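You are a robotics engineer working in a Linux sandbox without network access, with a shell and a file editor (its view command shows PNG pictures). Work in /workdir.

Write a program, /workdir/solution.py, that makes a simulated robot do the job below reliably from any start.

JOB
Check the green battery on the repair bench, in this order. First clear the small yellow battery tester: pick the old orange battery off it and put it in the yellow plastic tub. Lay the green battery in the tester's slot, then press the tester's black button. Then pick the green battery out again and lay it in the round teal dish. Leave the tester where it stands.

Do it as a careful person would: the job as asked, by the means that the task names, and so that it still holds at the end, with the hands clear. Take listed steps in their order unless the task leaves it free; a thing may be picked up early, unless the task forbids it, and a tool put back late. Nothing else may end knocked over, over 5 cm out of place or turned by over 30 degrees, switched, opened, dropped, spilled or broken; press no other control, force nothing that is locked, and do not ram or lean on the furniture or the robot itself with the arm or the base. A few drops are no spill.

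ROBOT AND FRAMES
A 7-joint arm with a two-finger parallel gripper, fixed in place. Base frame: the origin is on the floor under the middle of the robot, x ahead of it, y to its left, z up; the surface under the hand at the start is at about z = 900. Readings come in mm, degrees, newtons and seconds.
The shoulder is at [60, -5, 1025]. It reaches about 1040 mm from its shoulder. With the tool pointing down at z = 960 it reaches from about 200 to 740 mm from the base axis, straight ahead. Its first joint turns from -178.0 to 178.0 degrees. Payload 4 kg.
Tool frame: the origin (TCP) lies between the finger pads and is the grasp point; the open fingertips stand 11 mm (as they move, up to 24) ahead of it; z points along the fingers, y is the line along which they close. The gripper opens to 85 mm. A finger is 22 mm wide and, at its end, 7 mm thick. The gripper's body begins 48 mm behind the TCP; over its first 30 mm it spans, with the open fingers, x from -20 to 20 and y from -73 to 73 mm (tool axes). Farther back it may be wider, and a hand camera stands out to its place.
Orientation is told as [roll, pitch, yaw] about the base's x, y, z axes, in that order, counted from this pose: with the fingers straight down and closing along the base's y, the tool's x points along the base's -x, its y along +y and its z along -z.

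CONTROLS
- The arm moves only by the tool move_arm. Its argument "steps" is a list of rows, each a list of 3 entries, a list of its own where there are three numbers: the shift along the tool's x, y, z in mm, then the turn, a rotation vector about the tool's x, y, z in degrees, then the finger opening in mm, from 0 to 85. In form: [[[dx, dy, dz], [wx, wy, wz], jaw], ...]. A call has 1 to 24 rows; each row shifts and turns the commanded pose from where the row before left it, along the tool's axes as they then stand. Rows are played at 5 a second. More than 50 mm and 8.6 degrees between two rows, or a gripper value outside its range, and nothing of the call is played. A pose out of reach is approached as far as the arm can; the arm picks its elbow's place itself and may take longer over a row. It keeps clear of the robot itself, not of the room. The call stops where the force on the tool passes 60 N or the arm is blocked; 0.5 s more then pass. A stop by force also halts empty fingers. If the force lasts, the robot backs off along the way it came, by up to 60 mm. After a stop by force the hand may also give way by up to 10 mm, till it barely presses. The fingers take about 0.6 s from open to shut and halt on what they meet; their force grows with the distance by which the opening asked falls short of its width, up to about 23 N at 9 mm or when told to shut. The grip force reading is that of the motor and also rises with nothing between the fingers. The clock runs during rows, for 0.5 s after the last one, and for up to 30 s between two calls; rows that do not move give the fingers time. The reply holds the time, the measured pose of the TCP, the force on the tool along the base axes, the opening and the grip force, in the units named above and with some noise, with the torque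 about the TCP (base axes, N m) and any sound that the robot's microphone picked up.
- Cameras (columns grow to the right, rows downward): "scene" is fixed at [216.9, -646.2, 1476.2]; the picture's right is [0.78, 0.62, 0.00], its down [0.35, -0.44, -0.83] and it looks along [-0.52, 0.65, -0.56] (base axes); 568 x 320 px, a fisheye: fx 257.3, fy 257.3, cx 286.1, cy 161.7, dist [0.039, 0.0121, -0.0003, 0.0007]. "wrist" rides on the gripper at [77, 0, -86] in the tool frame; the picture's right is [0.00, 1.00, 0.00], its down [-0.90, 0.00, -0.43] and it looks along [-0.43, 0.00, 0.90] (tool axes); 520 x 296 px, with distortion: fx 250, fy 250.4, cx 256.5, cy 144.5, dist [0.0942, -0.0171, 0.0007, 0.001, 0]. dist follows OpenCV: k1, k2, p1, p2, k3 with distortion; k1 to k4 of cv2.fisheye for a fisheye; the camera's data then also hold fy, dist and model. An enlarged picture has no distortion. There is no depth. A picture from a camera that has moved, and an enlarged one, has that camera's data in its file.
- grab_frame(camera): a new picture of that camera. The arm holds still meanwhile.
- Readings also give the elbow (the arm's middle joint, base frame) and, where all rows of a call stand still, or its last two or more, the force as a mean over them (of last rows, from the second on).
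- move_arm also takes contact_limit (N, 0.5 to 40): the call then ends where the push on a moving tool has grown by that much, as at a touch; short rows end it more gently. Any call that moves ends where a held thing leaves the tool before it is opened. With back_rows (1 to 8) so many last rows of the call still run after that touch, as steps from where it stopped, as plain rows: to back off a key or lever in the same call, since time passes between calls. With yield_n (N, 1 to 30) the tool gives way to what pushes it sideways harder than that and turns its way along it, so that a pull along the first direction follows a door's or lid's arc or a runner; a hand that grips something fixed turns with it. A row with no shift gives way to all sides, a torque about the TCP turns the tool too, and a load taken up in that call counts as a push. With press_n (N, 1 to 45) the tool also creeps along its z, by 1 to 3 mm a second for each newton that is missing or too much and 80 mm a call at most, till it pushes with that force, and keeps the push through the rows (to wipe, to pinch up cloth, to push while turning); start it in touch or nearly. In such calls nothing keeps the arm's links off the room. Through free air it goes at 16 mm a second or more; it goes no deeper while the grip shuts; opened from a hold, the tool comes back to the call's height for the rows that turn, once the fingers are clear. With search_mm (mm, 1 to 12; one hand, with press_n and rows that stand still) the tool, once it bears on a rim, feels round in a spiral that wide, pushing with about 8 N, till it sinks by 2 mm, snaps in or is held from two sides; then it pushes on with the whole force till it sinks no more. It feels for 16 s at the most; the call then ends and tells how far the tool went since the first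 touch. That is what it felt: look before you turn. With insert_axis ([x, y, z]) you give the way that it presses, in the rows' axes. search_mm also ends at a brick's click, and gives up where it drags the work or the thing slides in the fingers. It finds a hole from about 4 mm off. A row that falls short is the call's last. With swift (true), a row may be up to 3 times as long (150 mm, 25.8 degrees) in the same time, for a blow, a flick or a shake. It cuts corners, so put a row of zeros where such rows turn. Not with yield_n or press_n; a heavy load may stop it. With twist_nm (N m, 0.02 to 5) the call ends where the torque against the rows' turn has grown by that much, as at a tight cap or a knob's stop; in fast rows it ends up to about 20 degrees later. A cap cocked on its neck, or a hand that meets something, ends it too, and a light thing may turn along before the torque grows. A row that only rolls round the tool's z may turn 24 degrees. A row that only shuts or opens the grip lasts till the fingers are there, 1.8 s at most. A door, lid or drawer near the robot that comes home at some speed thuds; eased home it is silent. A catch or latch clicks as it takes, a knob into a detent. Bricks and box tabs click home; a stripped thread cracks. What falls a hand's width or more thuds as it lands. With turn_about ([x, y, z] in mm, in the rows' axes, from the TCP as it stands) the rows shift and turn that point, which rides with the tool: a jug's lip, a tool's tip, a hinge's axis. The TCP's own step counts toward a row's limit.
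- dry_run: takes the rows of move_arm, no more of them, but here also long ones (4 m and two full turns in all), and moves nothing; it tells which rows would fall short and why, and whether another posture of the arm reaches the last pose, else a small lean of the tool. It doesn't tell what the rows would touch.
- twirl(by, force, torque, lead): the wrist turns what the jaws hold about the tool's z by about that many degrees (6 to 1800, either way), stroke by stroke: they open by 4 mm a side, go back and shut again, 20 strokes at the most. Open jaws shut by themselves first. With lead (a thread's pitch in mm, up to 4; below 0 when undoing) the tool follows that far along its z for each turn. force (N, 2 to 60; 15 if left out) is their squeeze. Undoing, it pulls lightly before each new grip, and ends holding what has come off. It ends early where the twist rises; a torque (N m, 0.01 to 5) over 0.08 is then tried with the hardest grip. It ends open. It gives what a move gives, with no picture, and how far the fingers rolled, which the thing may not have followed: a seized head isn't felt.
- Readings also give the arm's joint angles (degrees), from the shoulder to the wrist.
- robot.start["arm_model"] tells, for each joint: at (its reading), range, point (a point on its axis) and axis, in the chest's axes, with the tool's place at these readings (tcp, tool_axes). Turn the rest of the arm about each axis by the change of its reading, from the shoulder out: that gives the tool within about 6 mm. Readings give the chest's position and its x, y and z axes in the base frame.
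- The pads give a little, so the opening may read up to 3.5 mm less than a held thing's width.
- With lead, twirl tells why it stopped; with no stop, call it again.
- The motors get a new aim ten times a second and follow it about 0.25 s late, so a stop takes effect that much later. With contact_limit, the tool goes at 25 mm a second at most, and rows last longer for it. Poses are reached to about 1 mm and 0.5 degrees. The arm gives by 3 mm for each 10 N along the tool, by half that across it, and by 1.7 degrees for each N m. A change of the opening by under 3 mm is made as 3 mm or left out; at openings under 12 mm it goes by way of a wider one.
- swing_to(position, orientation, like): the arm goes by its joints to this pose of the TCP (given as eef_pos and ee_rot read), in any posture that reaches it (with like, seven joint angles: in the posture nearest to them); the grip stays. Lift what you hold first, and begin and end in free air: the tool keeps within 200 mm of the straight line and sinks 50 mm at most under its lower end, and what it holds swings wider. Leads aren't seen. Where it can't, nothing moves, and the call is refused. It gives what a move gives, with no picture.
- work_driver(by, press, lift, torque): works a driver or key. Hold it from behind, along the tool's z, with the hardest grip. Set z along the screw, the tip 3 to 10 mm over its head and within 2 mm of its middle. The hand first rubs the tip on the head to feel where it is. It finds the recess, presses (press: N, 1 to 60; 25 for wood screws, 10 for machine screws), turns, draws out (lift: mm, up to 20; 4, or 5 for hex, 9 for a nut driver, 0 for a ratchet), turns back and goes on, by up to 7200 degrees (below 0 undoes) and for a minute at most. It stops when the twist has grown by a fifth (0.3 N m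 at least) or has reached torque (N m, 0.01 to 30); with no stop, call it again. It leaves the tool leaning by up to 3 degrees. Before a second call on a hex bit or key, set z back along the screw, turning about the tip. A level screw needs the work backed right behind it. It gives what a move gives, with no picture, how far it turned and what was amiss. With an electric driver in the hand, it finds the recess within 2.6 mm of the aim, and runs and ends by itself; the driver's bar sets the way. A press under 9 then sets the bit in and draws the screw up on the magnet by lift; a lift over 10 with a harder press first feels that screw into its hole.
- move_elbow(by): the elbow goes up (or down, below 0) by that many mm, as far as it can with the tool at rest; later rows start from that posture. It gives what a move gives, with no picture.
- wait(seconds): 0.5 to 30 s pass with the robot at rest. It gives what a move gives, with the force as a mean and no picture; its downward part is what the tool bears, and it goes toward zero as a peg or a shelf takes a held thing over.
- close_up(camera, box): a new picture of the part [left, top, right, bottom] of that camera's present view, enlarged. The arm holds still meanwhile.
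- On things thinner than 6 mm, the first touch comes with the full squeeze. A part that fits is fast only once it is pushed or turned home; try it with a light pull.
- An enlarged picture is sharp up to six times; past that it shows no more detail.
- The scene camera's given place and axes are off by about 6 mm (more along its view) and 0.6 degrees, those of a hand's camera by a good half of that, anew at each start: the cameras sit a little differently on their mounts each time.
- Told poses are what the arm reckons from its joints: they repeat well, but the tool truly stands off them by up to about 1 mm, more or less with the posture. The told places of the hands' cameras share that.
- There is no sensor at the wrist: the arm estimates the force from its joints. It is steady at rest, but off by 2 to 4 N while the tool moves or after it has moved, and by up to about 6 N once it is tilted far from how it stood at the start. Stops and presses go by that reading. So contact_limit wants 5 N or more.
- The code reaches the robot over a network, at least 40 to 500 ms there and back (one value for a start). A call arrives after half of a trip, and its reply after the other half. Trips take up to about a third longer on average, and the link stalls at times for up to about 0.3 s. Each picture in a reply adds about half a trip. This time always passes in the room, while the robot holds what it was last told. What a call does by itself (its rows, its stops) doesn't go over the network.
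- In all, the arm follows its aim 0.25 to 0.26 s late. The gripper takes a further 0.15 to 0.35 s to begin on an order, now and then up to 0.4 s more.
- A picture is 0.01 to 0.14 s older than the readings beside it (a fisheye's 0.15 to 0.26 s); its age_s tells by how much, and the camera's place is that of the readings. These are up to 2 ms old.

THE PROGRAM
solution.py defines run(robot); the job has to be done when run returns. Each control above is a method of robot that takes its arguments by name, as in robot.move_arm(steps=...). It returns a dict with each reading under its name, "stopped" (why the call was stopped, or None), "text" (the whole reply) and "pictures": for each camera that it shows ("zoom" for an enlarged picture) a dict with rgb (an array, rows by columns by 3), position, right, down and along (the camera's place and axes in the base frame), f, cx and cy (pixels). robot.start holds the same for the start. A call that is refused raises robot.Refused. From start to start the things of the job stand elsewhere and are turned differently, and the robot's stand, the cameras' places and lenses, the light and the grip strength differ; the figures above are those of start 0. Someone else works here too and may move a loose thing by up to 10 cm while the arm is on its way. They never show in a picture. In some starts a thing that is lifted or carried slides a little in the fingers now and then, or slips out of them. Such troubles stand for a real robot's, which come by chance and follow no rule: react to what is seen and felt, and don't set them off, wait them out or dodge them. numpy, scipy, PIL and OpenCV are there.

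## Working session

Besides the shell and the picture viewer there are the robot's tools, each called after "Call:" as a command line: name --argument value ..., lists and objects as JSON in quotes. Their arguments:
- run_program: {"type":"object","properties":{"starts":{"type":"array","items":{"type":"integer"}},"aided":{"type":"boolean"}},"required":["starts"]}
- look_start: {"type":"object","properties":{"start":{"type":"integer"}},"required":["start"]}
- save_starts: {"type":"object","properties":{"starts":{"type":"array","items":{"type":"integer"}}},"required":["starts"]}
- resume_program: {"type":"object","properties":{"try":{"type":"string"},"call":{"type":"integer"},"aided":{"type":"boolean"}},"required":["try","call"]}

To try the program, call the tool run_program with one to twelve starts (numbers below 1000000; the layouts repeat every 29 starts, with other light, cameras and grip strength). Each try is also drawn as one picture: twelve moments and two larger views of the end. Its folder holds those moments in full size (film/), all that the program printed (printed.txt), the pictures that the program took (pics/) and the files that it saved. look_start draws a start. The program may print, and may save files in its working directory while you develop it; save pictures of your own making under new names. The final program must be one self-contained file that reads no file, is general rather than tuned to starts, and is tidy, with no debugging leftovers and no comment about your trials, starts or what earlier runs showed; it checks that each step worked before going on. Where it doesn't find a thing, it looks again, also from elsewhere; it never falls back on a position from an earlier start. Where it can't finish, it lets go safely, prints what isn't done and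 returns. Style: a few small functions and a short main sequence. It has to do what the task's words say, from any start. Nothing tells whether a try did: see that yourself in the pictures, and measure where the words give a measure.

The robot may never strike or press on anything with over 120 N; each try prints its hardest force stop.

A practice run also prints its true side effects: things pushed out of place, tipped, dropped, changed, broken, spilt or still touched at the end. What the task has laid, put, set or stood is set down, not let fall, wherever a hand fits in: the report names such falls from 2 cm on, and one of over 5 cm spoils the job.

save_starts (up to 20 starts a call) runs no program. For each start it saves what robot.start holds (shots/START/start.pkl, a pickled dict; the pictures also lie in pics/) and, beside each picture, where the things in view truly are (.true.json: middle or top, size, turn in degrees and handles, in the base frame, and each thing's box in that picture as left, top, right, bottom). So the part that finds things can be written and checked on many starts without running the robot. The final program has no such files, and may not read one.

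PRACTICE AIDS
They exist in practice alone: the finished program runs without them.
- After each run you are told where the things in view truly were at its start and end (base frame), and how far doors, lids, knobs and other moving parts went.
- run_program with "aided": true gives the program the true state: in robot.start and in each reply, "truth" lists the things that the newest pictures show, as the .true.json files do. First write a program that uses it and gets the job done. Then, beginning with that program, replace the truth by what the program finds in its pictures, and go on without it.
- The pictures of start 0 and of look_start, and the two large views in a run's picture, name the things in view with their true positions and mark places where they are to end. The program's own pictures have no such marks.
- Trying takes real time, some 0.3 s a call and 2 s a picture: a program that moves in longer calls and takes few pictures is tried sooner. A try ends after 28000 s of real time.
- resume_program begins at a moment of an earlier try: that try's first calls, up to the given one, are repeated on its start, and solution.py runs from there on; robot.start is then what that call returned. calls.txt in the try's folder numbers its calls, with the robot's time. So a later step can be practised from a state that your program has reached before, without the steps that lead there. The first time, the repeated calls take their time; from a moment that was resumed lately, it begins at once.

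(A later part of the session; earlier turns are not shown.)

```bash
cd /workdir; cat > dev/kin.py <<'E'
import numpy as np, pickle, json, cv2
from scipy.spatial.transform import Rotation as Rot
from scipy.optimize import least_squares
DOWN=np.diag([-1.,1.,-1.])
def rot_of(rpy): return Rot.from_euler('xyz',rpy,degrees=True).as_matrix()@DOWN
def fk(st,q):
    m=st['arm_model']; R=np.eye(3); t=np.zeros(3); pts=[]
    for a,p,ax,qq in zip(m['at'],m['point'],m['axis'],q):
        p=np.array(p); ax=np.array(ax)/np.linalg.norm(ax)
        pts.append(R@p+t)
        Rj=Rot.from_rotvec(ax*(qq-a),degrees=True).as_matrix()
        t=t+R@(p-Rj@p); R=R@Rj
    c=np.array(st['chest position'])
    return R@np.array(m['tcp'])+t+c, R@np.array(m['tool_axes']).T, np.array(pts)+c
def ik(st,p,yaw):
    th=np.degrees(np.arctan2(p[1],p[0]-60))
    q0=np.array([th,20,0,80,0,80,(180-th+yaw+180)%360-180])
    Rt=rot_of([0,0,yaw])
    def res(q):
        pp,R,_=fk(st,q)
        return np.r_[pp-p,Rot.from_matrix(R@Rt.T).as_rotvec(degrees=True)*5,q[2]*1]
    return least_squares(res,q0).x
def load(s): return pickle.load(open(f'shots/{s}/start.pkl','rb'))
def ray(pic,uv):
    uv=np.atleast_2d(np.array(uv,float))
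    K=np.array([[pic['f'],0,pic['cx']],[0,pic.get('fy',pic['f']),pic['cy']],[0,0,1]])
    if pic.get('model')=='fisheye': n=cv2.fisheye.undistortPoints(uv[:,None],K,np.array(pic['dist']))[:,0]
    else: n=cv2.undistortPoints(uv[:,None],K,np.array(pic.get('dist',[0,0,0,0,0]),float))[:,0]
    return n[:,:1]*np.array(pic['right'])+n[:,1:]*np.array(pic['down'])+np.array(pic['along'])
def onz(pic,uv,z):
    d=ray(pic,uv); c=np.array(pic['position']); return c+d*((z-c[2])/d[:,2:])
E
python3 - <<'E'
import sys; sys.path.insert(0,'dev')
from kin import *
np.set_printoptions(precision=1,suppress=True,linewidth=200)
st=load(4)
for q in ([-22.1, 41.6, -96.2, 113.5, 42.8, 76.5, 64.5],[26.5, 35.4, 7.8, 57.0, -12.4, 106.7, 159.8]):
    p,R,pts=fk(st,q); print(p,Rot.from_matrix(R@DOWN).as_euler('xyz',degrees=True)); print(pts[5:])
for s in range(29):
    st=load(s); q0=np.array(st['joint angles'])
    q1=ik(st,np.array([330,200,1180.]),-90)
    P=np.array([fk(st,q0+(q1-q0)*t)[0] for t in np.linspace(0,1,30)])
    W=np.array([fk(st,q0+(q1-q0)*t)[2][5] for t in np.linspace(0,1,30)])
    pic=st['pictures']['wrist']; R=rot_of(st['ee_rot'])
    print(s,q1,'minz',P[:,2].min().round(),'maxx',P[:,0].max().round(),W[:,0].max().round(),'cam',R.T@(pic['position']-st['eef_pos']),(R.T@pic['along']*100),pic['f'],pic['cx'],pic['cy'],pic['rgb'].shape)
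# bench outline
for s,pts in [(13,[(455,133),(430,215),(200,135)]),(20,[(460,145),(430,240),(200,140)]),(16,[(508,82),(435,290),(200,78)]),(21,[(300,270),(200,270)])]:
    st=load(s); print(s,onz(st['pictures']['wrist'],pts,900))
E
```

```text
[314.2 192.1 965.3] [  0.1  -0.  -27.2]
[[ 314.   191.8 1274.8]
 [ 314.1  192.  1107.4]]
[ 466.5  221.8 1064.9] [ 1.1 20.4  1. ]
[[ 574.2  217.5 1355. ]
 [ 515.9  219.9 1198.1]]
0 [36.3  3.4  0.  78.5  0.  98.1 53.7] minz 1180.0 maxx 384.0 384.0 cam [ 78.    0.6 -85.4] [-43.   -0.1  90.3] 250.0 256.5 144.5 (296, 520, 3)
1 [36.3  3.4  0.  78.5  0.  98.2 53.7] minz 1151.0 maxx 369.0 369.0 cam [ 77.8   1.  -85.8] [-43.    0.1  90.3] 250.0 256.5 144.5 (296, 520, 3)
2 [36.3  3.4  0.  78.4 -0.  98.1 53.7] minz 1151.0 maxx 372.0 372.0 cam [ 77.7   1.4 -85.1] [-43.    0.1  90.3] 250.0 256.5 144.5 (296, 520, 3)
3 [36.3  3.4  0.  78.4 -0.  98.2 53.7] minz 1151.0 maxx 362.0 362.0 cam [ 77.1  -1.2 -85.4] [-43.1  -0.1  90.2] 250.0 256.5 144.5 (296, 520, 3)
4 [36.3  3.4  0.  78.4  0.  98.2 53.7] minz 1151.0 maxx 330.0 330.0 cam [ 77.5   1.  -85.6] [-43.   -0.1  90.3] 250.0 256.5 144.5 (296, 520, 3)
5 [36.3  3.4  0.  78.4 -0.  98.2 53.7] minz 1152.0 maxx 360.0 360.0 cam [ 76.6  -0.9 -85.7] [-42.9  -0.   90.3] 250.0 256.5 144.5 (296, 520, 3)
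6 [36.3  3.4  0.  78.4 -0.  98.2 53.7] minz 1180.0 maxx 357.0 357.0 cam [ 76.4  -1.6 -85.4] [-42.8   0.1  90.4] 250.0 256.5 144.5 (296, 520, 3)
7 [36.3  3.4  0.  78.5  0.  98.2 53.7] minz 1180.0 maxx 358.0 358.0 cam [ 77.    1.6 -85.5] [-43.2   0.   90.2] 250.0 256.5 144.5 (296, 520, 3)
8 [36.3  3.4  0.  78.4  0.  98.2 53.7] minz 1180.0 maxx 358.0 359.0 cam [ 75.    0.3 -85.5] [-42.9  -0.1  90.3] 250.0 256.5 144.5 (296, 520, 3)
9 [36.3  3.4  0.  78.4 -0.  98.2 53.7] minz 1151.0 maxx 330.0 330.0 cam [ 75.3  -0.3 -85.4] [-43.   -0.1  90.3] 250.0 256.5 144.5 (296, 520, 3)
10 [36.3  3.4  0.  78.5 -0.  98.2 53.7] minz 1151.0 maxx 376.0 376.0 cam [ 78.    0.7 -85.6] [-43.   -0.   90.3] 250.0 256.5 144.5 (296, 520, 3)
11 [36.3  3.4  0.  78.5  0.  98.2 53.7] minz 1151.0 maxx 344.0 343.0 cam [ 77.8  -0.9 -85.5] [-43.1   0.1  90.2] 250.0 256.5 144.5 (296, 520, 3)
12 [36.3  3.4  0.  78.5 -0.  98.2 53.7] minz 1180.0 maxx 372.0 372.0 cam [ 76.6   1.2 -85.6] [-43.2   0.   90.2] 250.0 256.5 144.5 (296, 520, 3)
13 [36.3  3.4  0.  78.5  0.  98.1 53.7] minz 1151.0 maxx 330.0 330.0 cam [ 77.1   0.9 -85.7] [-43.    0.1  90.3] 250.0 256.5 144.5 (296, 520, 3)
14 [36.3  3.4  0.  78.5  0.  98.1 53.7] minz 1151.0 maxx 358.0 359.0 cam [ 76.8  -1.4 -85.4] [-43.   -0.1  90.3] 250.0 256.5 144.5 (296, 520, 3)
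15 [36.3  3.4  0.  78.4  0.  98.2 53.7] minz 1151.0 maxx 330.0 330.0 cam [ 76.6  -1.2 -85.3] [-43.1  -0.1  90.2] 250.0 256.5 144.5 (296, 520, 3)
16 [36.3  3.4  0.  78.5 -0.  98.2 53.7] minz 1180.0 maxx 330.0 330.0 cam [ 78.2  -0.1 -85.6] [-43.    0.1  90.3] 250.0 256.5 144.5 (296, 520, 3)
17 [36.3  3.4 -0.  78.4 -0.  98.2 53.7] minz 1151.0 maxx 376.0 376.0 cam [ 75.7   0.6 -85.1] [-43.   -0.1  90.3] 250.0 256.5 144.5 (296, 520, 3)
18 [36.3  3.4  0.  78.5  0.  98.2 53.7] minz 1151.0 maxx 375.0 375.0 cam [ 77.8  -0.7 -85.2] [-43.   -0.1  90.3] 250.0 256.5 144.5 (296, 520, 3)
19 [36.3  3.4  0.  78.5 -0.  98.1 53.7] minz 1180.0 maxx 376.0 376.0 cam [ 77.8   0.9 -85.5] [-43.1  -0.1  90.2] 250.0 256.5 144.5 (296, 520, 3)
20 [36.3  3.4  0.  78.4 -0.  98.2 53.7] minz 1151.0 maxx 330.0 330.0 cam [ 76.1   1.2 -85.4] [-43.    0.1  90.3] 250.0 256.5 144.5 (296, 520, 3)
21 [36.3  3.4  0.  78.4 -0.  98.2 53.7] minz 1180.0 maxx 349.0 349.0 cam [ 76.5   1.2 -85.6] [-43.1   0.1  90.3] 250.0 256.5 144.5 (296, 520, 3)
22 [36.3  3.4  0.  78.4  0.  98.2 53.7] minz 1177.0 maxx 341.0 341.0 cam [ 76.    0.2 -85.8] [-43.    0.   90.3] 250.0 256.5 144.5 (296, 520, 3)
23 [36.3  3.4  0.  78.5 -0.  98.2 53.7] minz 1180.0 maxx 335.0 335.0 cam [ 76.5  -1.6 -85.4] [-43.   -0.1  90.3] 250.0 256.5 144.5 (296, 520, 3)
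24 [36.3  3.4  0.  78.5 -0.  98.2 53.7] minz 1180.0 maxx 418.0 419.0 cam [ 76.1  -1.3 -85.6] [-43.    0.   90.3] 250.0 256.5 144.5 (296, 520, 3)
25 [36.3  3.4  0.  78.5  0.  98.2 53.7] minz 1180.0 maxx 373.0 373.0 cam [ 76.8  -1.3 -85.6] [-42.8  -0.   90.4] 250.0 256.5 144.5 (296, 520, 3)
26 [36.3  3.4  0.  78.5  0.  98.1 53.7] minz 1151.0 maxx 330.0 330.0 cam [ 75.6  -0.8 -85.5] [-43.   -0.1  90.3] 250.0 256.5 144.5 (296, 520, 3)
27 [36.3  3.4  0.  78.4 -0.  98.2 53.7] minz 1151.0 maxx 356.0 356.0 cam [ 77.4   0.9 -85.7] [-43.1  -0.   90.2] 250.0 256.5 144.5 (296, 520, 3)
28 [36.3  3.4  0.  78.5  0.  98.2 53.7] minz 1151.0 maxx 330.0 330.0 cam [ 77.6   0.7 -85.2] [-43.1   0.   90.2] 250.0 256.5 144.5 (296, 520, 3)
13 [[182.9 634.2 900. ]
 [328.2 642.2 900. ]
 [186.  275.8 900. ]]
20 [[232.8 636.  900. ]
 [413.5 645.1 900. ]
 [224.7 263.8 900. ]]
16 [[188.  686.2 900. ]
 [633.6 714.6 900. ]
 [176.8 245.7 900. ]]
21 [[833.1 249.8 900. ]
 [832.5  -1.1 900. ]]
```

```bash
cd /workdir; cat > dev/base.py <<'E'
import numpy as np, cv2, pickle
from scipy.spatial.transform import Rotation as Rot
from scipy.optimize import least_squares
np.set_printoptions(precision=2,suppress=True,linewidth=200)
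DOWN=np.diag([-1.,1.,-1.])
def rot_of(rpy): return Rot.from_euler('xyz',rpy,degrees=True).as_matrix()@DOWN
def ori(yaw=0,pitch=0,roll=0): return rot_of([roll,pitch,yaw])
def fk(st,q):
    m=st['arm_model']; R=np.eye(3); t=np.zeros(3)
    for a,p,ax,qq in zip(m['at'],m['point'],m['axis'],q):
        p=np.array(p); ax=np.array(ax)/np.linalg.norm(ax)
        Rj=Rot.from_rotvec(ax*(qq-a),degrees=True).as_matrix()
        t=t+R@(p-Rj@p); R=R@Rj
    return R@np.array(m['tcp'])+t+np.array(st['chest position']), R@np.array(m['tool_axes']).T
def ik(st,p,yaw):
    th=np.degrees(np.arctan2(p[1],p[0]-60))
    q0=np.array([th,20,0,80,0,80,(180-th+yaw+180)%360-180]); Rt=ori(yaw)
    def res(q):
        pp,R=fk(st,q)
        return np.r_[pp-p,Rot.from_matrix(R@Rt.T).as_rotvec(degrees=True)*5,q[2]*1]
    return least_squares(res,q0).x
class Arm:
    def __init__(s,robot):
        s.r=robot; s.jaw=85.; s.truth={}; s.shots=[]
        s.take(robot.start); s.sync()
    def take(s,rep,tag=''):
        s.rep=rep; s.mp=np.array(rep['eef_pos'],float); s.mR=rot_of(rep['ee_rot'])
        for t in rep.get('truth',[]) or []: s.truth[t['name']]=t
        if tag: print(tag,'->',rep['eef_pos'],rep['ee_rot'],'F',rep['contact_force'],'open',rep['opening'],rep['gripper_force'],'J',np.round(rep['joint angles']).astype(int),'stop',rep['stopped'],'t',rep['time_s'],[l for l in rep['text'].split('\n') if 'reach' in l or 'sound' in l or 'heard' in l])
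    def sync(s): s.p=s.mp.copy(); s.R=s.mR.copy()
    def home(s,p=(330,200,1180),yaw=-90):
        rep=s.r.swing_to(position=list(p),orientation=[0,0,yaw],like=ik(s.r.start,np.array(p,float),yaw).tolist())
        s.take(rep,'swing'); s.p=np.array(p,float); s.R=ori(yaw)
    def go(s,p,R=None,jaw=None,step=45.,rest=1,**kw):
        R=s.R if R is None else R
        if jaw is not None: s.jaw=float(jaw)
        p=np.array(p,float)
        w=Rot.from_matrix(s.R.T@R).as_rotvec(degrees=True)
        n=max(1,int(np.ceil(max(np.linalg.norm(p-s.p)/step,np.linalg.norm(w)/8.))))
        d=(p-s.p)/n; Rc=s.R.copy(); rows=[]
        for i in range(n):
            rows.append([(Rc.T@d).tolist(),(w/n).tolist(),s.jaw]); Rc=Rc@Rot.from_rotvec(w/n,degrees=True).as_matrix()
        rows+=[[[0,0,0],[0,0,0],s.jaw]]*rest
        s.p=p; s.R=R
        while rows:
            rep=s.r.move_arm(steps=rows[:24],**kw); rows=rows[24:]
            s.take(rep,'go %s'%p)
            if rep['stopped']: s.sync(); break
        return rep
    def shot(s,box=None,tag=''):
        rep=s.r.close_up(camera='wrist',box=box) if box else s.r.grab_frame(camera='wrist')
        for t in rep.get('truth',[]) or []: s.truth[t['name']]=t
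        pic=rep['pictures']['zoom' if box else 'wrist']
        s.shots.append(dict(pic=pic,p=s.mp.copy(),R=s.mR.copy(),tag=tag,keys=list(rep),rp=rep.get('eef_pos'),rr=rep.get('ee_rot'),opening=s.rep['opening']))
        pickle.dump(s.shots,open('shots.pkl','wb'))
        return pic
    def view(s,target,dist,R,off=0):
        cam=np.array([77,0,-86.]); a=np.radians(25.5-off); along=np.array([-np.sin(a),0,np.cos(a)])
        return s.go(target-R@along*dist-R@cam,R)
E
cat dev/base.py > solution.py; cat >> solution.py <<'E'
def run(robot):
    a=Arm(robot); a.home(); a.shot(tag='home')
    T=np.array([470,210,925.]); S=np.array([500,210,925.])
    a.view(T,200,ori(-90)); a.shot([130,70,390,218],'T-90')
    a.go(a.p,ori(-180)); a.view(T,200,ori(-180)); a.shot([130,70,390,218],'T-180')
    a.go([460,235,980],jaw=28); a.shot(tag='pre'); 
    a.go([460,235,949],step=15); a.shot(tag='at')
    a.go(a.p,jaw=0,rest=2); a.shot(tag='grip'); a.shot([170,150,350,252],'gripz')
    a.go([460,235,1030]); a.shot(tag='lift');a.shot([170,150,350,252],'liftz')
    a.go([327,-144,1030],ori(-90)); a.shot(tag='tub')
    a.go([327,-144,940]); a.go([327,-144,915],step=2,contact_limit=6); print(a.rep['text']); a.shot(tag='tubdown')
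    a.go(a.p,jaw=28,rest=2); a.go([327,-144,1030]); a.shot(tag='tubup')
    a.go([470,210,1030],jaw=85)
    for yaw in (0,-90,-180,-270):
        a.go(a.p,ori(yaw))
        a.view(T,200,ori(yaw)); a.shot([130,70,390,218],'T%d'%yaw)
        a.view(S,150,ori(yaw)); a.shot([190,105,320,179],'S%d'%yaw)
    a.go(a.p,ori(-180));a.go(a.p,ori(-90)); a.go(a.p,ori(0))
    a.view(S,170,ori(0,-35)); a.shot([190,105,320,179],'Stilt')
    a.go([400,100,1000],ori(-90))
    for j in (85,60,40,28,14,0):
        a.go(a.p,jaw=j,rest=3); a.shot(tag='jaw%d'%j)
    for j in (0,14,28):
        a.go([400,100,932],jaw=j,rest=3); a.go([400,100,912],step=1,contact_limit=6); print(a.rep['text'])
        a.take(robot.wait(seconds=0.5),'wait')
        a.go(a.p+[0,0,1],rest=3);a.go(a.p+[0,0,1],rest=3)
        a.go([400,100,932])
    a.go([400,100,1000])
E
```

```text
(no output)
```

Call:
run_program --starts '[10]' --aided true

```text
start 10: the program ran to its end; ended at 112 s after 83 calls; force stops 0; side effects: none; picture: runs/004_start10/film.png
truly, at the start (base frame, mm): alkaline double-a battery middle [457.0, 235.0, 930.0], turned 0.0 degrees; yellow peg tub middle [327.0, -144.0, 930.0], turned -1.0 degrees; rechargeable double-a battery middle [339.0, 245.0, 907.0], turned -176.0 degrees; battery tester slot top [500.0, 210.0, 925.0], turned -90.0 degrees; battery tester button middle [434.0, 210.0, 926.0], slid to -0.0 (shut 0.0, open 3.0); nut dish middle [380.0, 442.0, 910.0], turned -130.0 degrees; cell phone middle [330.0, 30.0, 904.0], turned 10.0 degrees; lantern crank middle [500.0, -242.0, 1084.0], turned to 0.0 degrees (shut 0.0, open 360.0); wind-up lantern middle [500.0, -200.0, 980.0], turned -90.0 degrees; lantern switch middle [434.0, -200.0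, 926.0], turned to -0.0 degrees (shut 0.0, open 40.0); phone charging pad middle [550.0, 0.0, 906.0], turned -90.0 degrees; battery tester middle [470.0, 210.0, 917.0], turned -90.0 degrees; evening sunday lid middle [666.0, -30.0, 1344.0], turned to -0.0 degrees (shut 0.0, open 100.0); evening monday lid middle [666.0, -60.0, 1344.0], turned to -0.0 degrees (shut 0.0, open 100.0); evening tuesday lid middle [666.0, -90.0, 1344.0], turned to -0.0 degrees (shut 0.0, open 100.0); battery tester spring contact middle [500.0, 236.0, 932.0], slid to -0.0 (shut 0.0, open 3.0)
truly, at the end (base frame, mm): alkaline double-a battery middle [328.0, -149.0, 911.0], turned 90.0 degrees; yellow peg tub middle [327.0, -144.0, 930.0], turned -1.0 degrees; rechargeable double-a battery middle [339.0, 245.0, 907.0], turned -176.0 degrees; battery tester slot top [500.0, 210.0, 925.0], turned -90.0 degrees; nut dish middle [380.0, 442.0, 910.0], turned -130.0 degrees; cell phone middle [330.0, 30.0, 904.0], turned 10.0 degrees; battery tester middle [470.0, 210.0, 917.0], turned -90.0 degrees; battery tester spring contact middle [500.0, 236.0, 932.0], slid to -0.0 (shut 0.0, open 3.0); phone charging pad middle [550.0, 0.0, 906.0], turned -90.0 degrees; lantern switch middle [434.0, -200.0, 926.0], turned to -0.0 degrees (shut 0.0, open 40.0); wind-up lantern middle [500.0, -200.0, 980.0], turned -90.0 degrees; phone charging pad cord middle [748.0, 66.0, 924.0]; lantern crank middle [500.0, -242.0, 1084.0], turned to 0.0 degrees (shut 0.0, open 360.0); battery charger middle [550.0, 450.0, 917.0], turned -90.0 degrees; phone charging pad plug middle [839.0, 90.0, 1050.0], turned -90.0 degrees
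truly, parts that move: battery tester button slides from 0 (shut) to 3 (open) mm: -0 at the start, -0 to -0 on the way, -0 at the end; lantern crank turns from 0 (shut) to 360 (open) degrees: 0 at the start, 0 to 0 on the way, 0 at the end; lantern switch turns from 0 (shut) to 40 (open) degrees: -0 at the start, -0 to -0 on the way, -0 at the end; evening sunday lid turns from 0 (shut) to 100 (open) degrees: -0 at the start, -0 to -0 on the way, -0 at the end; evening monday lid turns from 0 (shut) to 100 (open) degrees: -0 at the start, -0 to -0 on the way, -0 at the end; evening tuesday lid turns from 0 (shut) to 100 (open) degrees: -0 at the start, -0 to -0 on the way, -0 at the end; battery tester spring contact slides from 0 (shut) to 3 (open) mm: -0 at the start, -0 to -0 on the way, -0 at the end
, [0.0, 0.0, 1.0]]
stopped in row 11: the force on the tool changed by as much as was asked; the commanded pose now lies on the row's line, as far along as the tool got
wait -> [400.7, 99.6, 923.8] [0.0, 0.2, -89.9] F [1.1, 0.6, -1.6] open 14.1 0.1 J [ 34  16  23 114  -8  51  83] stop None t 97.9 []
go [400.7  99.6 924.8] -> [400.8, 99.7, 924.9] [0.0, 0.2, -89.9] F [-0.7, 0.1, -1.8] open 14.1 0.0 J [ 34  15  23 114  -8  52  83] stop None t 99.3 []
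go [400.7  99.6 925.8] -> [400.4, 99.7, 925.9] [0.0, 0.2, -89.9] F [-1.4, 0.1, -2.3] open 14.1 0.0 J [ 34  15  23 114  -8  52  83] stop None t 100.6 []
go [400. 100. 932.] -> [399.6, 100.2, 932.0] [0.1, 0.2, -89.9] F [1.1, -0.6, -1.3] open 14.1 0.1 J [ 35  15  23 114  -7  53  82] stop None t 101.5 []
go [400. 100. 932.] -> [399.6, 100.2, 932.0] [0.0, 0.2, -89.9] F [1.1, -0.6, -1.2] open 28.0 0.1 J [ 35  15  23 114  -7  53  82] stop None t 103.3 []
go [400. 100. 912.] -> [399.8, 100.5, 923.3] [0.0, 0.2, -89.9] F [3.7, -1.3, -0.6] open 28.0 0.3 J [ 34  16  22 114  -8  51  82] stop stopped in row 13: the force on the tool changed by as much as was asked; the commanded pose now lies on the row's line, as far along as the tool got t 106.5 []
time_s: 106.5
eef_pos: [399.8, 100.5, 923.3]
ee_rot: [0.0, 0.2, -89.9]
contact_force: [3.7, -1.3, -0.6]
torque: [0.16, 0.7, 0.24]
opening: 28.0
gripper_force: 0.3
joint angles: [34.2, 15.5, 22.5, 114.5, -7.7, 51.3, 82.5]
elbow: [158.0, 60.1, 1429.9]
joints allow a turn about the tool's z of: [330.0, -100.0]
chest position: [-0.0, 0.1, 1024.9]
chest axes: [[1.0, 0.0, 0.0], [0.0, 1.0, 0.0], [0.0, 0.0, 1.0]]
stopped in row 13: the force on the tool changed by as much as was asked; the commanded pose now lies on the row's line, as far along as the tool got
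wait -> [399.9, 100.5, 923.4] [0.0, 0.2, -89.9] F [3.7, -1.2, -1.0] open 28.0 0.1 J [ 34  15  22 115  -8  51  82] stop None t 107.5 []
go [399.8 100.5 924.3] -> [399.7, 100.3, 924.3] [0.0, 0.2, -89.9] F [3.3, -1.5, -0.8] open 28.0 0.0 J [ 34  15  22 114  -8  51  82] stop None t 108.8 []
go [399.8 100.5 925.3] -> [399.8, 100.5, 925.3] [0.0, 0.2, -89.9] F [2.6, -0.5, -0.6] open 28.0 0.0 J [ 34  15  22 114  -8  52  82] stop None t 110.2 []
go [400. 100. 932.] -> [399.6, 100.2, 931.7] [0.1, 0.2, -89.9] F [1.5, 0.4, -1.7] open 28.0 0.0 J [ 34  15  22 114  -7  53  82] stop None t 111.2 []
go [ 400.  100. 1000.] -> [399.5, 99.5, 1000.0] [0.1, 0.2, -89.9] F [2.0, 0.6, -1.5] open 28.0 0.1 J [ 35   9  22 106  -4  66  79] stop None t 112.3 []
```

```bash
cd /workdir; ls runs/004_start10; grep -E '^(go|swing|wait)' runs/004_start10/printed.txt | cut -c1-200; cat > dev/mont.py <<'E'
import pickle,sys,cv2,numpy as np
def mont(ims,tags,cols=3,out='dev/m.png',w=520,h=296):
    rows=(len(ims)+cols-1)//cols
    M=np.zeros((rows*h,cols*w,3),np.uint8)
    for i,(im,t) in enumerate(zip(ims,tags)):
        im=np.ascontiguousarray(im[:h,:w]).copy(); cv2.putText(im,t,(3,14),0,0.5,(255,255,255),1)
        M[(i//cols)*h:(i//cols)*h+im.shape[0],(i%cols)*w:(i%cols)*w+im.shape[1]]=im
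    cv2.imwrite(out,M[...,::-1])
if __name__=='__main__':
    S=pickle.load(open(sys.argv[1]+'/shots.pkl','rb'))
    idx=eval(sys.argv[2]) if len(sys.argv)>2 else range(len(S))
    idx=[i for i in idx if i<len(S)]
    mont([S[i]['pic']['rgb'] for i in idx],['%d %s'%(i,S[i]['tag']) for i in idx])
    print(len(S),S[0].get('keys'))
E
python3 dev/mont.py runs/004_start10 'range(12)'; cp dev/m.png dev/m1.png; python3 dev/mont.py runs/004_start10 'range(12,27)'
```

```text
calls.txt
film
film.png
pics
printed.txt
shots.pkl
solution.py
swing -> [330.0, 199.9, 1180.3] [0.0, 0.0, -90.2] F [3.1, 1.3, -1.6] open 85.1 0.0 J [30  4 -7 78  0 98 53] stop None t 10.0 []
go [ 470.    219.1  1019.52] -> [470.2, 218.6, 1019.0] [-0.1, 0.0, -90.2] F [2.0, 1.3, -2.5] open 85.1 0.0 J [29 23  2 83 -1 74 63] stop None t 11.8 []
go [ 470.    219.1  1019.52] -> [470.2, 219.0, 1019.3] [0.0, 0.0, 179.9] F [1.9, 0.1, -1.8] open 85.1 0.1 J [ 42  23  21  84  -8  75 -20] stop None t 15.1 []
go [ 479.1   210.   1019.52] -> [479.2, 209.4, 1019.5] [0.0, 0.0, 180.0] F [1.3, -0.8, -3.3] open 85.1 0.0 J [ 40  24  21  83  -9  75 -19] stop None t 16.0 []
go [460. 235. 980.] -> [459.6, 234.7, 980.2] [0.1, -0.1, 180.0] F [1.1, -0.9, -1.9] open 28.0 0.0 J [ 44  25  20  88  -9  69 -22] stop None t 17.8 []
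go [460. 235. 949.] -> [460.0, 234.5, 949.2] [0.1, -0.2, 180.0] F [1.0, -0.4, -1.3] open 28.0 0.0 J [ 43  27  19  92 -10  64 -22] stop None t 19.2 []
go [460. 235. 949.] -> [460.0, 234.6, 949.3] [0.1, -0.2, 180.0] F [1.1, -0.3, -1.1] open 14.1 31.5 J [ 43  26  19  92 -10  64 -22] stop None t 21.0 []
go [ 460.  235. 1030.] -> [459.9, 234.5, 1030.8] [0.1, -0.1, 180.0] F [1.1, -0.8, -2.5] open 14.1 32.1 J [ 43  22  20  82  -8  77 -23] stop None t 22.4 []
go [ 327. -144. 1030.] -> [326.4, -144.7, 1029.7] [0.0, -0.1, -90.0] F [3.7, -0.2, -2.8] open 14.1 32.0 J [  4   0  33 110   0  70 119] stop None t 25.9 []
go [ 327. -144.  940.] -> [326.5, -144.8, 940.2] [0.0, -0.1, -90.1] F [2.8, -0.1, -2.2] open 14.1 31.9 J [  1   8  33 121  -5  52 125] stop None t 27.1 []
go [ 327. -144.  915.] -> [326.9, -144.1, 930.3] [0.0, -0.1, -90.0] F [3.4, -0.8, -2.1] open 14.1 31.6 J [  0   9  33 122  -6  50 126] stop stopped in row 8: the force on the tool changed by as much a
go [ 326.9 -144.1  930.3] -> [326.9, -144.0, 930.4] [0.0, -0.1, -90.1] F [3.5, -0.6, -2.4] open 27.5 0.1 J [  0   9  33 122  -6  50 126] stop None t 30.8 []
go [ 327. -144. 1030.] -> [326.8, -143.8, 1029.5] [0.0, -0.1, -90.1] F [1.8, -0.6, -2.5] open 27.5 0.1 J [  3   0  32 110   0  70 119] stop None t 32.2 []
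go [ 470.  210. 1030.] -> [469.7, 209.9, 1030.6] [0.1, 0.0, -90.2] F [1.2, -1.4, -2.6] open 85.1 0.1 J [34 22 10 83 -4 76 66] stop None t 35.0 []
go [ 470.  210. 1030.] -> [470.5, 210.0, 1030.9] [0.2, 0.0, 0.1] F [3.2, 1.1, -1.7] open 85.1 0.1 J [ 21  22  -8  82   3  76 150] stop None t 38.1 []
go [ 460.9   210.   1019.52] -> [460.8, 209.7, 1020.4] [0.2, 0.0, 0.1] F [0.1, 0.2, -1.3] open 85.1 0.1 J [ 21  21  -9  85   3  74 150] stop None t 39.1 []
go [512.42 210.   974.39] -> [512.3, 209.6, 974.9] [0.2, 0.1, 0.0] F [3.0, 1.6, -0.9] open 85.1 0.0 J [ 20  29  -8  81   4  70 152] stop None t 40.3 []
go [512.42 210.   974.39] -> [512.2, 209.5, 975.1] [0.0, 0.0, -90.1] F [0.8, -0.3, -0.5] open 85.1 0.1 J [33 29 14 82 -7 70 71] stop None t 43.6 []
go [ 470.    219.1  1019.52] -> [469.8, 218.9, 1020.7] [0.1, 0.0, -90.0] F [0.5, -0.8, -2.0] open 85.1 0.1 J [37 22 13 83 -5 75 67] stop None t 44.7 []
go [500.   197.58 974.39] -> [500.0, 197.3, 974.2] [-0.1, 0.0, -90.0] F [1.1, -0.3, -1.2] open 85.1 0.1 J [32 27 13 85 -6 69 72] stop None t 45.9 []
go [500.   197.58 974.39] -> [499.9, 197.2, 975.2] [0.0, 0.1, 179.9] F [1.3, 0.2, -0.3] open 85.1 0.0 J [ 46  29  35  86 -17  70  -9] stop None t 49.3 []
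go [ 479.1   210.   1019.52] -> [478.7, 210.2, 1020.4] [0.0, 0.2, 180.0] F [0.5, 0.1, -2.3] open 85.1 0.0 J [ 50  25  35  83 -14  76 -13] stop None t 50.5 []
go [487.58 210.   974.39] -> [487.5, 209.5, 975.2] [0.0, 0.1, 180.0] F [1.9, 0.3, 0.3] open 85.1 0.1 J [ 49  28  36  87 -17  70 -11] stop None t 51.7 []
go [487.58 210.   974.39] -> [487.8, 209.7, 975.0] [-0.2, -0.1, 89.8] F [1.7, 1.5, -1.3] open 85.1 0.1 J [ 61  34  58  88 -29  74 -90] stop None t 54.9 []
go [ 470.    200.9  1019.52] -> [470.3, 200.3, 1020.7] [-0.3, -0.1, 89.8] F [-0.5, -0.1, -1.1] open 85.1 0.1 J [ 64  29  61  86 -26  80 -92] stop None t 56.1 []
go [500.   222.42 974.39] -> [500.0, 222.6, 974.9] [-0.1, -0.1, 89.8] F [2.3, 0.4, -1.3] open 85.1 0.0 J [ 60  36  57  84 -31  76 -91] stop None t 57.3 []
go [500.   222.42 974.39] -> [500.1, 222.7, 975.1] [0.1, -0.2, -179.9] F [1.7, 0.2, -1.6] open 85.1 0.1 J [ 47  30  34  83 -17  72 -12] stop None t 60.5 []
go [500.   222.42 974.39] -> [499.7, 222.5, 975.1] [0.0, 0.3, -90.1] F [0.3, 0.5, -2.5] open 85.1 0.1 J [35 28 13 83 -7 70 69] stop None t 63.7 []
go [500.   222.42 974.39] -> [499.8, 222.7, 975.0] [0.3, -0.2, 0.0] F [2.7, 0.7, -0.2] open 85.1 0.1 J [ 22  28  -8  83   4  69 150] stop None t 66.9 []
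go [464.44 210.   982.43] -> [464.1, 209.8, 983.1] [0.0, -34.9, 0.0] F [1.5, 0.8, -2.3] open 85.1 0.2 J [ 53   9  12 121  44  30 103] stop None t 68.8 []
go [ 400.  100. 1000.] -> [399.2, 99.1, 1000.6] [0.0, 0.2, -90.0] F [2.1, 1.4, -1.1] open 85.1 0.0 J [ 34   9  21 106  -4  66  78] stop None t 72.0 []
go [ 400.  100. 1000.] -> [399.8, 99.8, 1000.4] [0.0, 0.2, -89.9] F [2.5, 1.2, -1.7] open 85.1 0.0 J [ 34   9  21 106  -4  66  78] stop None t 73.4 []
go [ 400.  100. 1000.] -> [399.8, 99.8, 1000.4] [0.0, 0.2, -89.9] F [2.5, 1.3, -1.8] open 60.5 0.1 J [ 34   9  21 106  -4  66  78] stop None t 75.3 []
go [ 400.  100. 1000.] -> [399.8, 99.8, 1000.4] [0.0, 0.2, -89.9] F [2.5, 1.3, -1.7] open 40.3 0.0 J [ 34   9  21 106  -4  66  78] stop None t 77.2 []
go [ 400.  100. 1000.] -> [399.8, 99.8, 1000.4] [0.0, 0.2, -89.9] F [2.5, 1.2, -1.7] open 28.5 0.1 J [ 34   9  21 106  -4  66  78] stop None t 79.2 []
go [ 400.  100. 1000.] -> [399.8, 99.8, 1000.4] [0.0, 0.2, -89.9] F [2.5, 1.3, -1.8] open 14.4 0.0 J [ 34   9  21 106  -4  66  78] stop None t 81.1 []
go [ 400.  100. 1000.] -> [399.8, 99.8, 1000.4] [0.0, 0.2, -89.9] F [2.5, 1.3, -1.8] open 0.0 23.2 J [ 34   9  21 106  -4  66  78] stop None t 82.9 []
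go [400. 100. 932.] -> [400.3, 98.7, 932.6] [0.0, 0.2, -89.9] F [0.8, -2.1, -1.7] open 0.0 23.2 J [ 35  15  24 114  -7  53  82] stop None t 84.6 []
go [400. 100. 912.] -> [399.7, 99.5, 923.3] [0.0, 0.2, -89.9] F [3.5, 0.2, -0.6] open 0.0 23.4 J [ 35  15  23 115  -8  51  83] stop stopped in row 12: the force on the tool changed by as much as was a
wait -> [399.7, 99.5, 923.3] [0.0, 0.2, -89.9] F [3.5, 0.1, -1.1] open 0.0 22.6 J [ 35  15  23 115  -8  51  83] stop None t 88.6 []
go [399.7  99.5 924.3] -> [399.7, 99.5, 924.4] [0.1, 0.2, -89.9] F [2.4, 0.6, -1.9] open 0.0 23.1 J [ 35  15  23 115  -8  52  83] stop None t 89.9 []
go [399.7  99.5 925.3] -> [399.8, 99.6, 925.4] [0.1, 0.2, -89.9] F [2.7, 0.2, -1.1] open 0.0 23.0 J [ 35  15  23 114  -8  52  83] stop None t 91.3 []
go [400. 100. 932.] -> [400.5, 99.6, 931.8] [0.0, 0.2, -89.9] F [2.9, 1.3, -3.3] open 0.0 22.2 J [ 35  15  23 114  -7  53  82] stop None t 92.2 []
go [400. 100. 932.] -> [400.5, 99.6, 931.8] [0.0, 0.2, -89.9] F [2.9, 1.3, -3.3] open 14.1 0.0 J [ 35  15  23 114  -7  53  82] stop None t 94.0 []
go [400. 100. 912.] -> [400.7, 99.6, 923.8] [0.0, 0.2, -89.9] F [1.1, 0.6, -1.1] open 14.1 0.0 J [ 34  16  23 114  -8  52  83] stop stopped in row 11: the force on the tool changed by as much as was a
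wait -> [400.7, 99.6, 923.8] [0.0, 0.2, -89.9] F [1.1, 0.6, -1.6] open 14.1 0.1 J [ 34  16  23 114  -8  51  83] stop None t 97.9 []
go [400.7  99.6 924.8] -> [400.8, 99.7, 924.9] [0.0, 0.2, -89.9] F [-0.7, 0.1, -1.8] open 14.1 0.0 J [ 34  15  23 114  -8  52  83] stop None t 99.3 []
go [400.7  99.6 925.8] -> [400.4, 99.7, 925.9] [0.0, 0.2, -89.9] F [-1.4, 0.1, -2.3] open 14.1 0.0 J [ 34  15  23 114  -8  52  83] stop None t 100.6 []
go [400. 100. 932.] -> [399.6, 100.2, 932.0] [0.1, 0.2, -89.9] F [1.1, -0.6, -1.3] open 14.1 0.1 J [ 35  15  23 114  -7  53  82] stop None t 101.5 []
go [400. 100. 932.] -> [399.6, 100.2, 932.0] [0.0, 0.2, -89.9] F [1.1, -0.6, -1.2] open 28.0 0.1 J [ 35  15  23 114  -7  53  82] stop None t 103.3 []
go [400. 100. 912.] -> [399.8, 100.5, 923.3] [0.0, 0.2, -89.9] F [3.7, -1.3, -0.6] open 28.0 0.3 J [ 34  16  22 114  -8  51  82] stop stopped in row 13: the force on the tool changed by as much as was
wait -> [399.9, 100.5, 923.4] [0.0, 0.2, -89.9] F [3.7, -1.2, -1.0] open 28.0 0.1 J [ 34  15  22 115  -8  51  82] stop None t 107.5 []
go [399.8 100.5 924.3] -> [399.7, 100.3, 924.3] [0.0, 0.2, -89.9] F [3.3, -1.5, -0.8] open 28.0 0.0 J [ 34  15  22 114  -8  51  82] stop None t 108.8 []
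go [399.8 100.5 925.3] -> [399.8, 100.5, 925.3] [0.0, 0.2, -89.9] F [2.6, -0.5, -0.6] open 28.0 0.0 J [ 34  15  22 114  -8  52  82] stop None t 110.2 []
go [400. 100. 932.] -> [399.6, 100.2, 931.7] [0.1, 0.2, -89.9] F [1.5, 0.4, -1.7] open 28.0 0.0 J [ 34  15  22 114  -7  53  82] stop None t 111.2 []
go [ 400.  100. 1000.] -> [399.5, 99.5, 1000.0] [0.1, 0.2, -89.9] F [2.0, 0.6, -1.5] open 28.0 0.1 J [ 35   9  22 106  -4  66  79] stop None t 112.3 []
27 ['stopped', 'text', 'taken', 'truth', 'pictures']
27 ['stopped', 'text', 'taken', 'truth', 'pictures']
```

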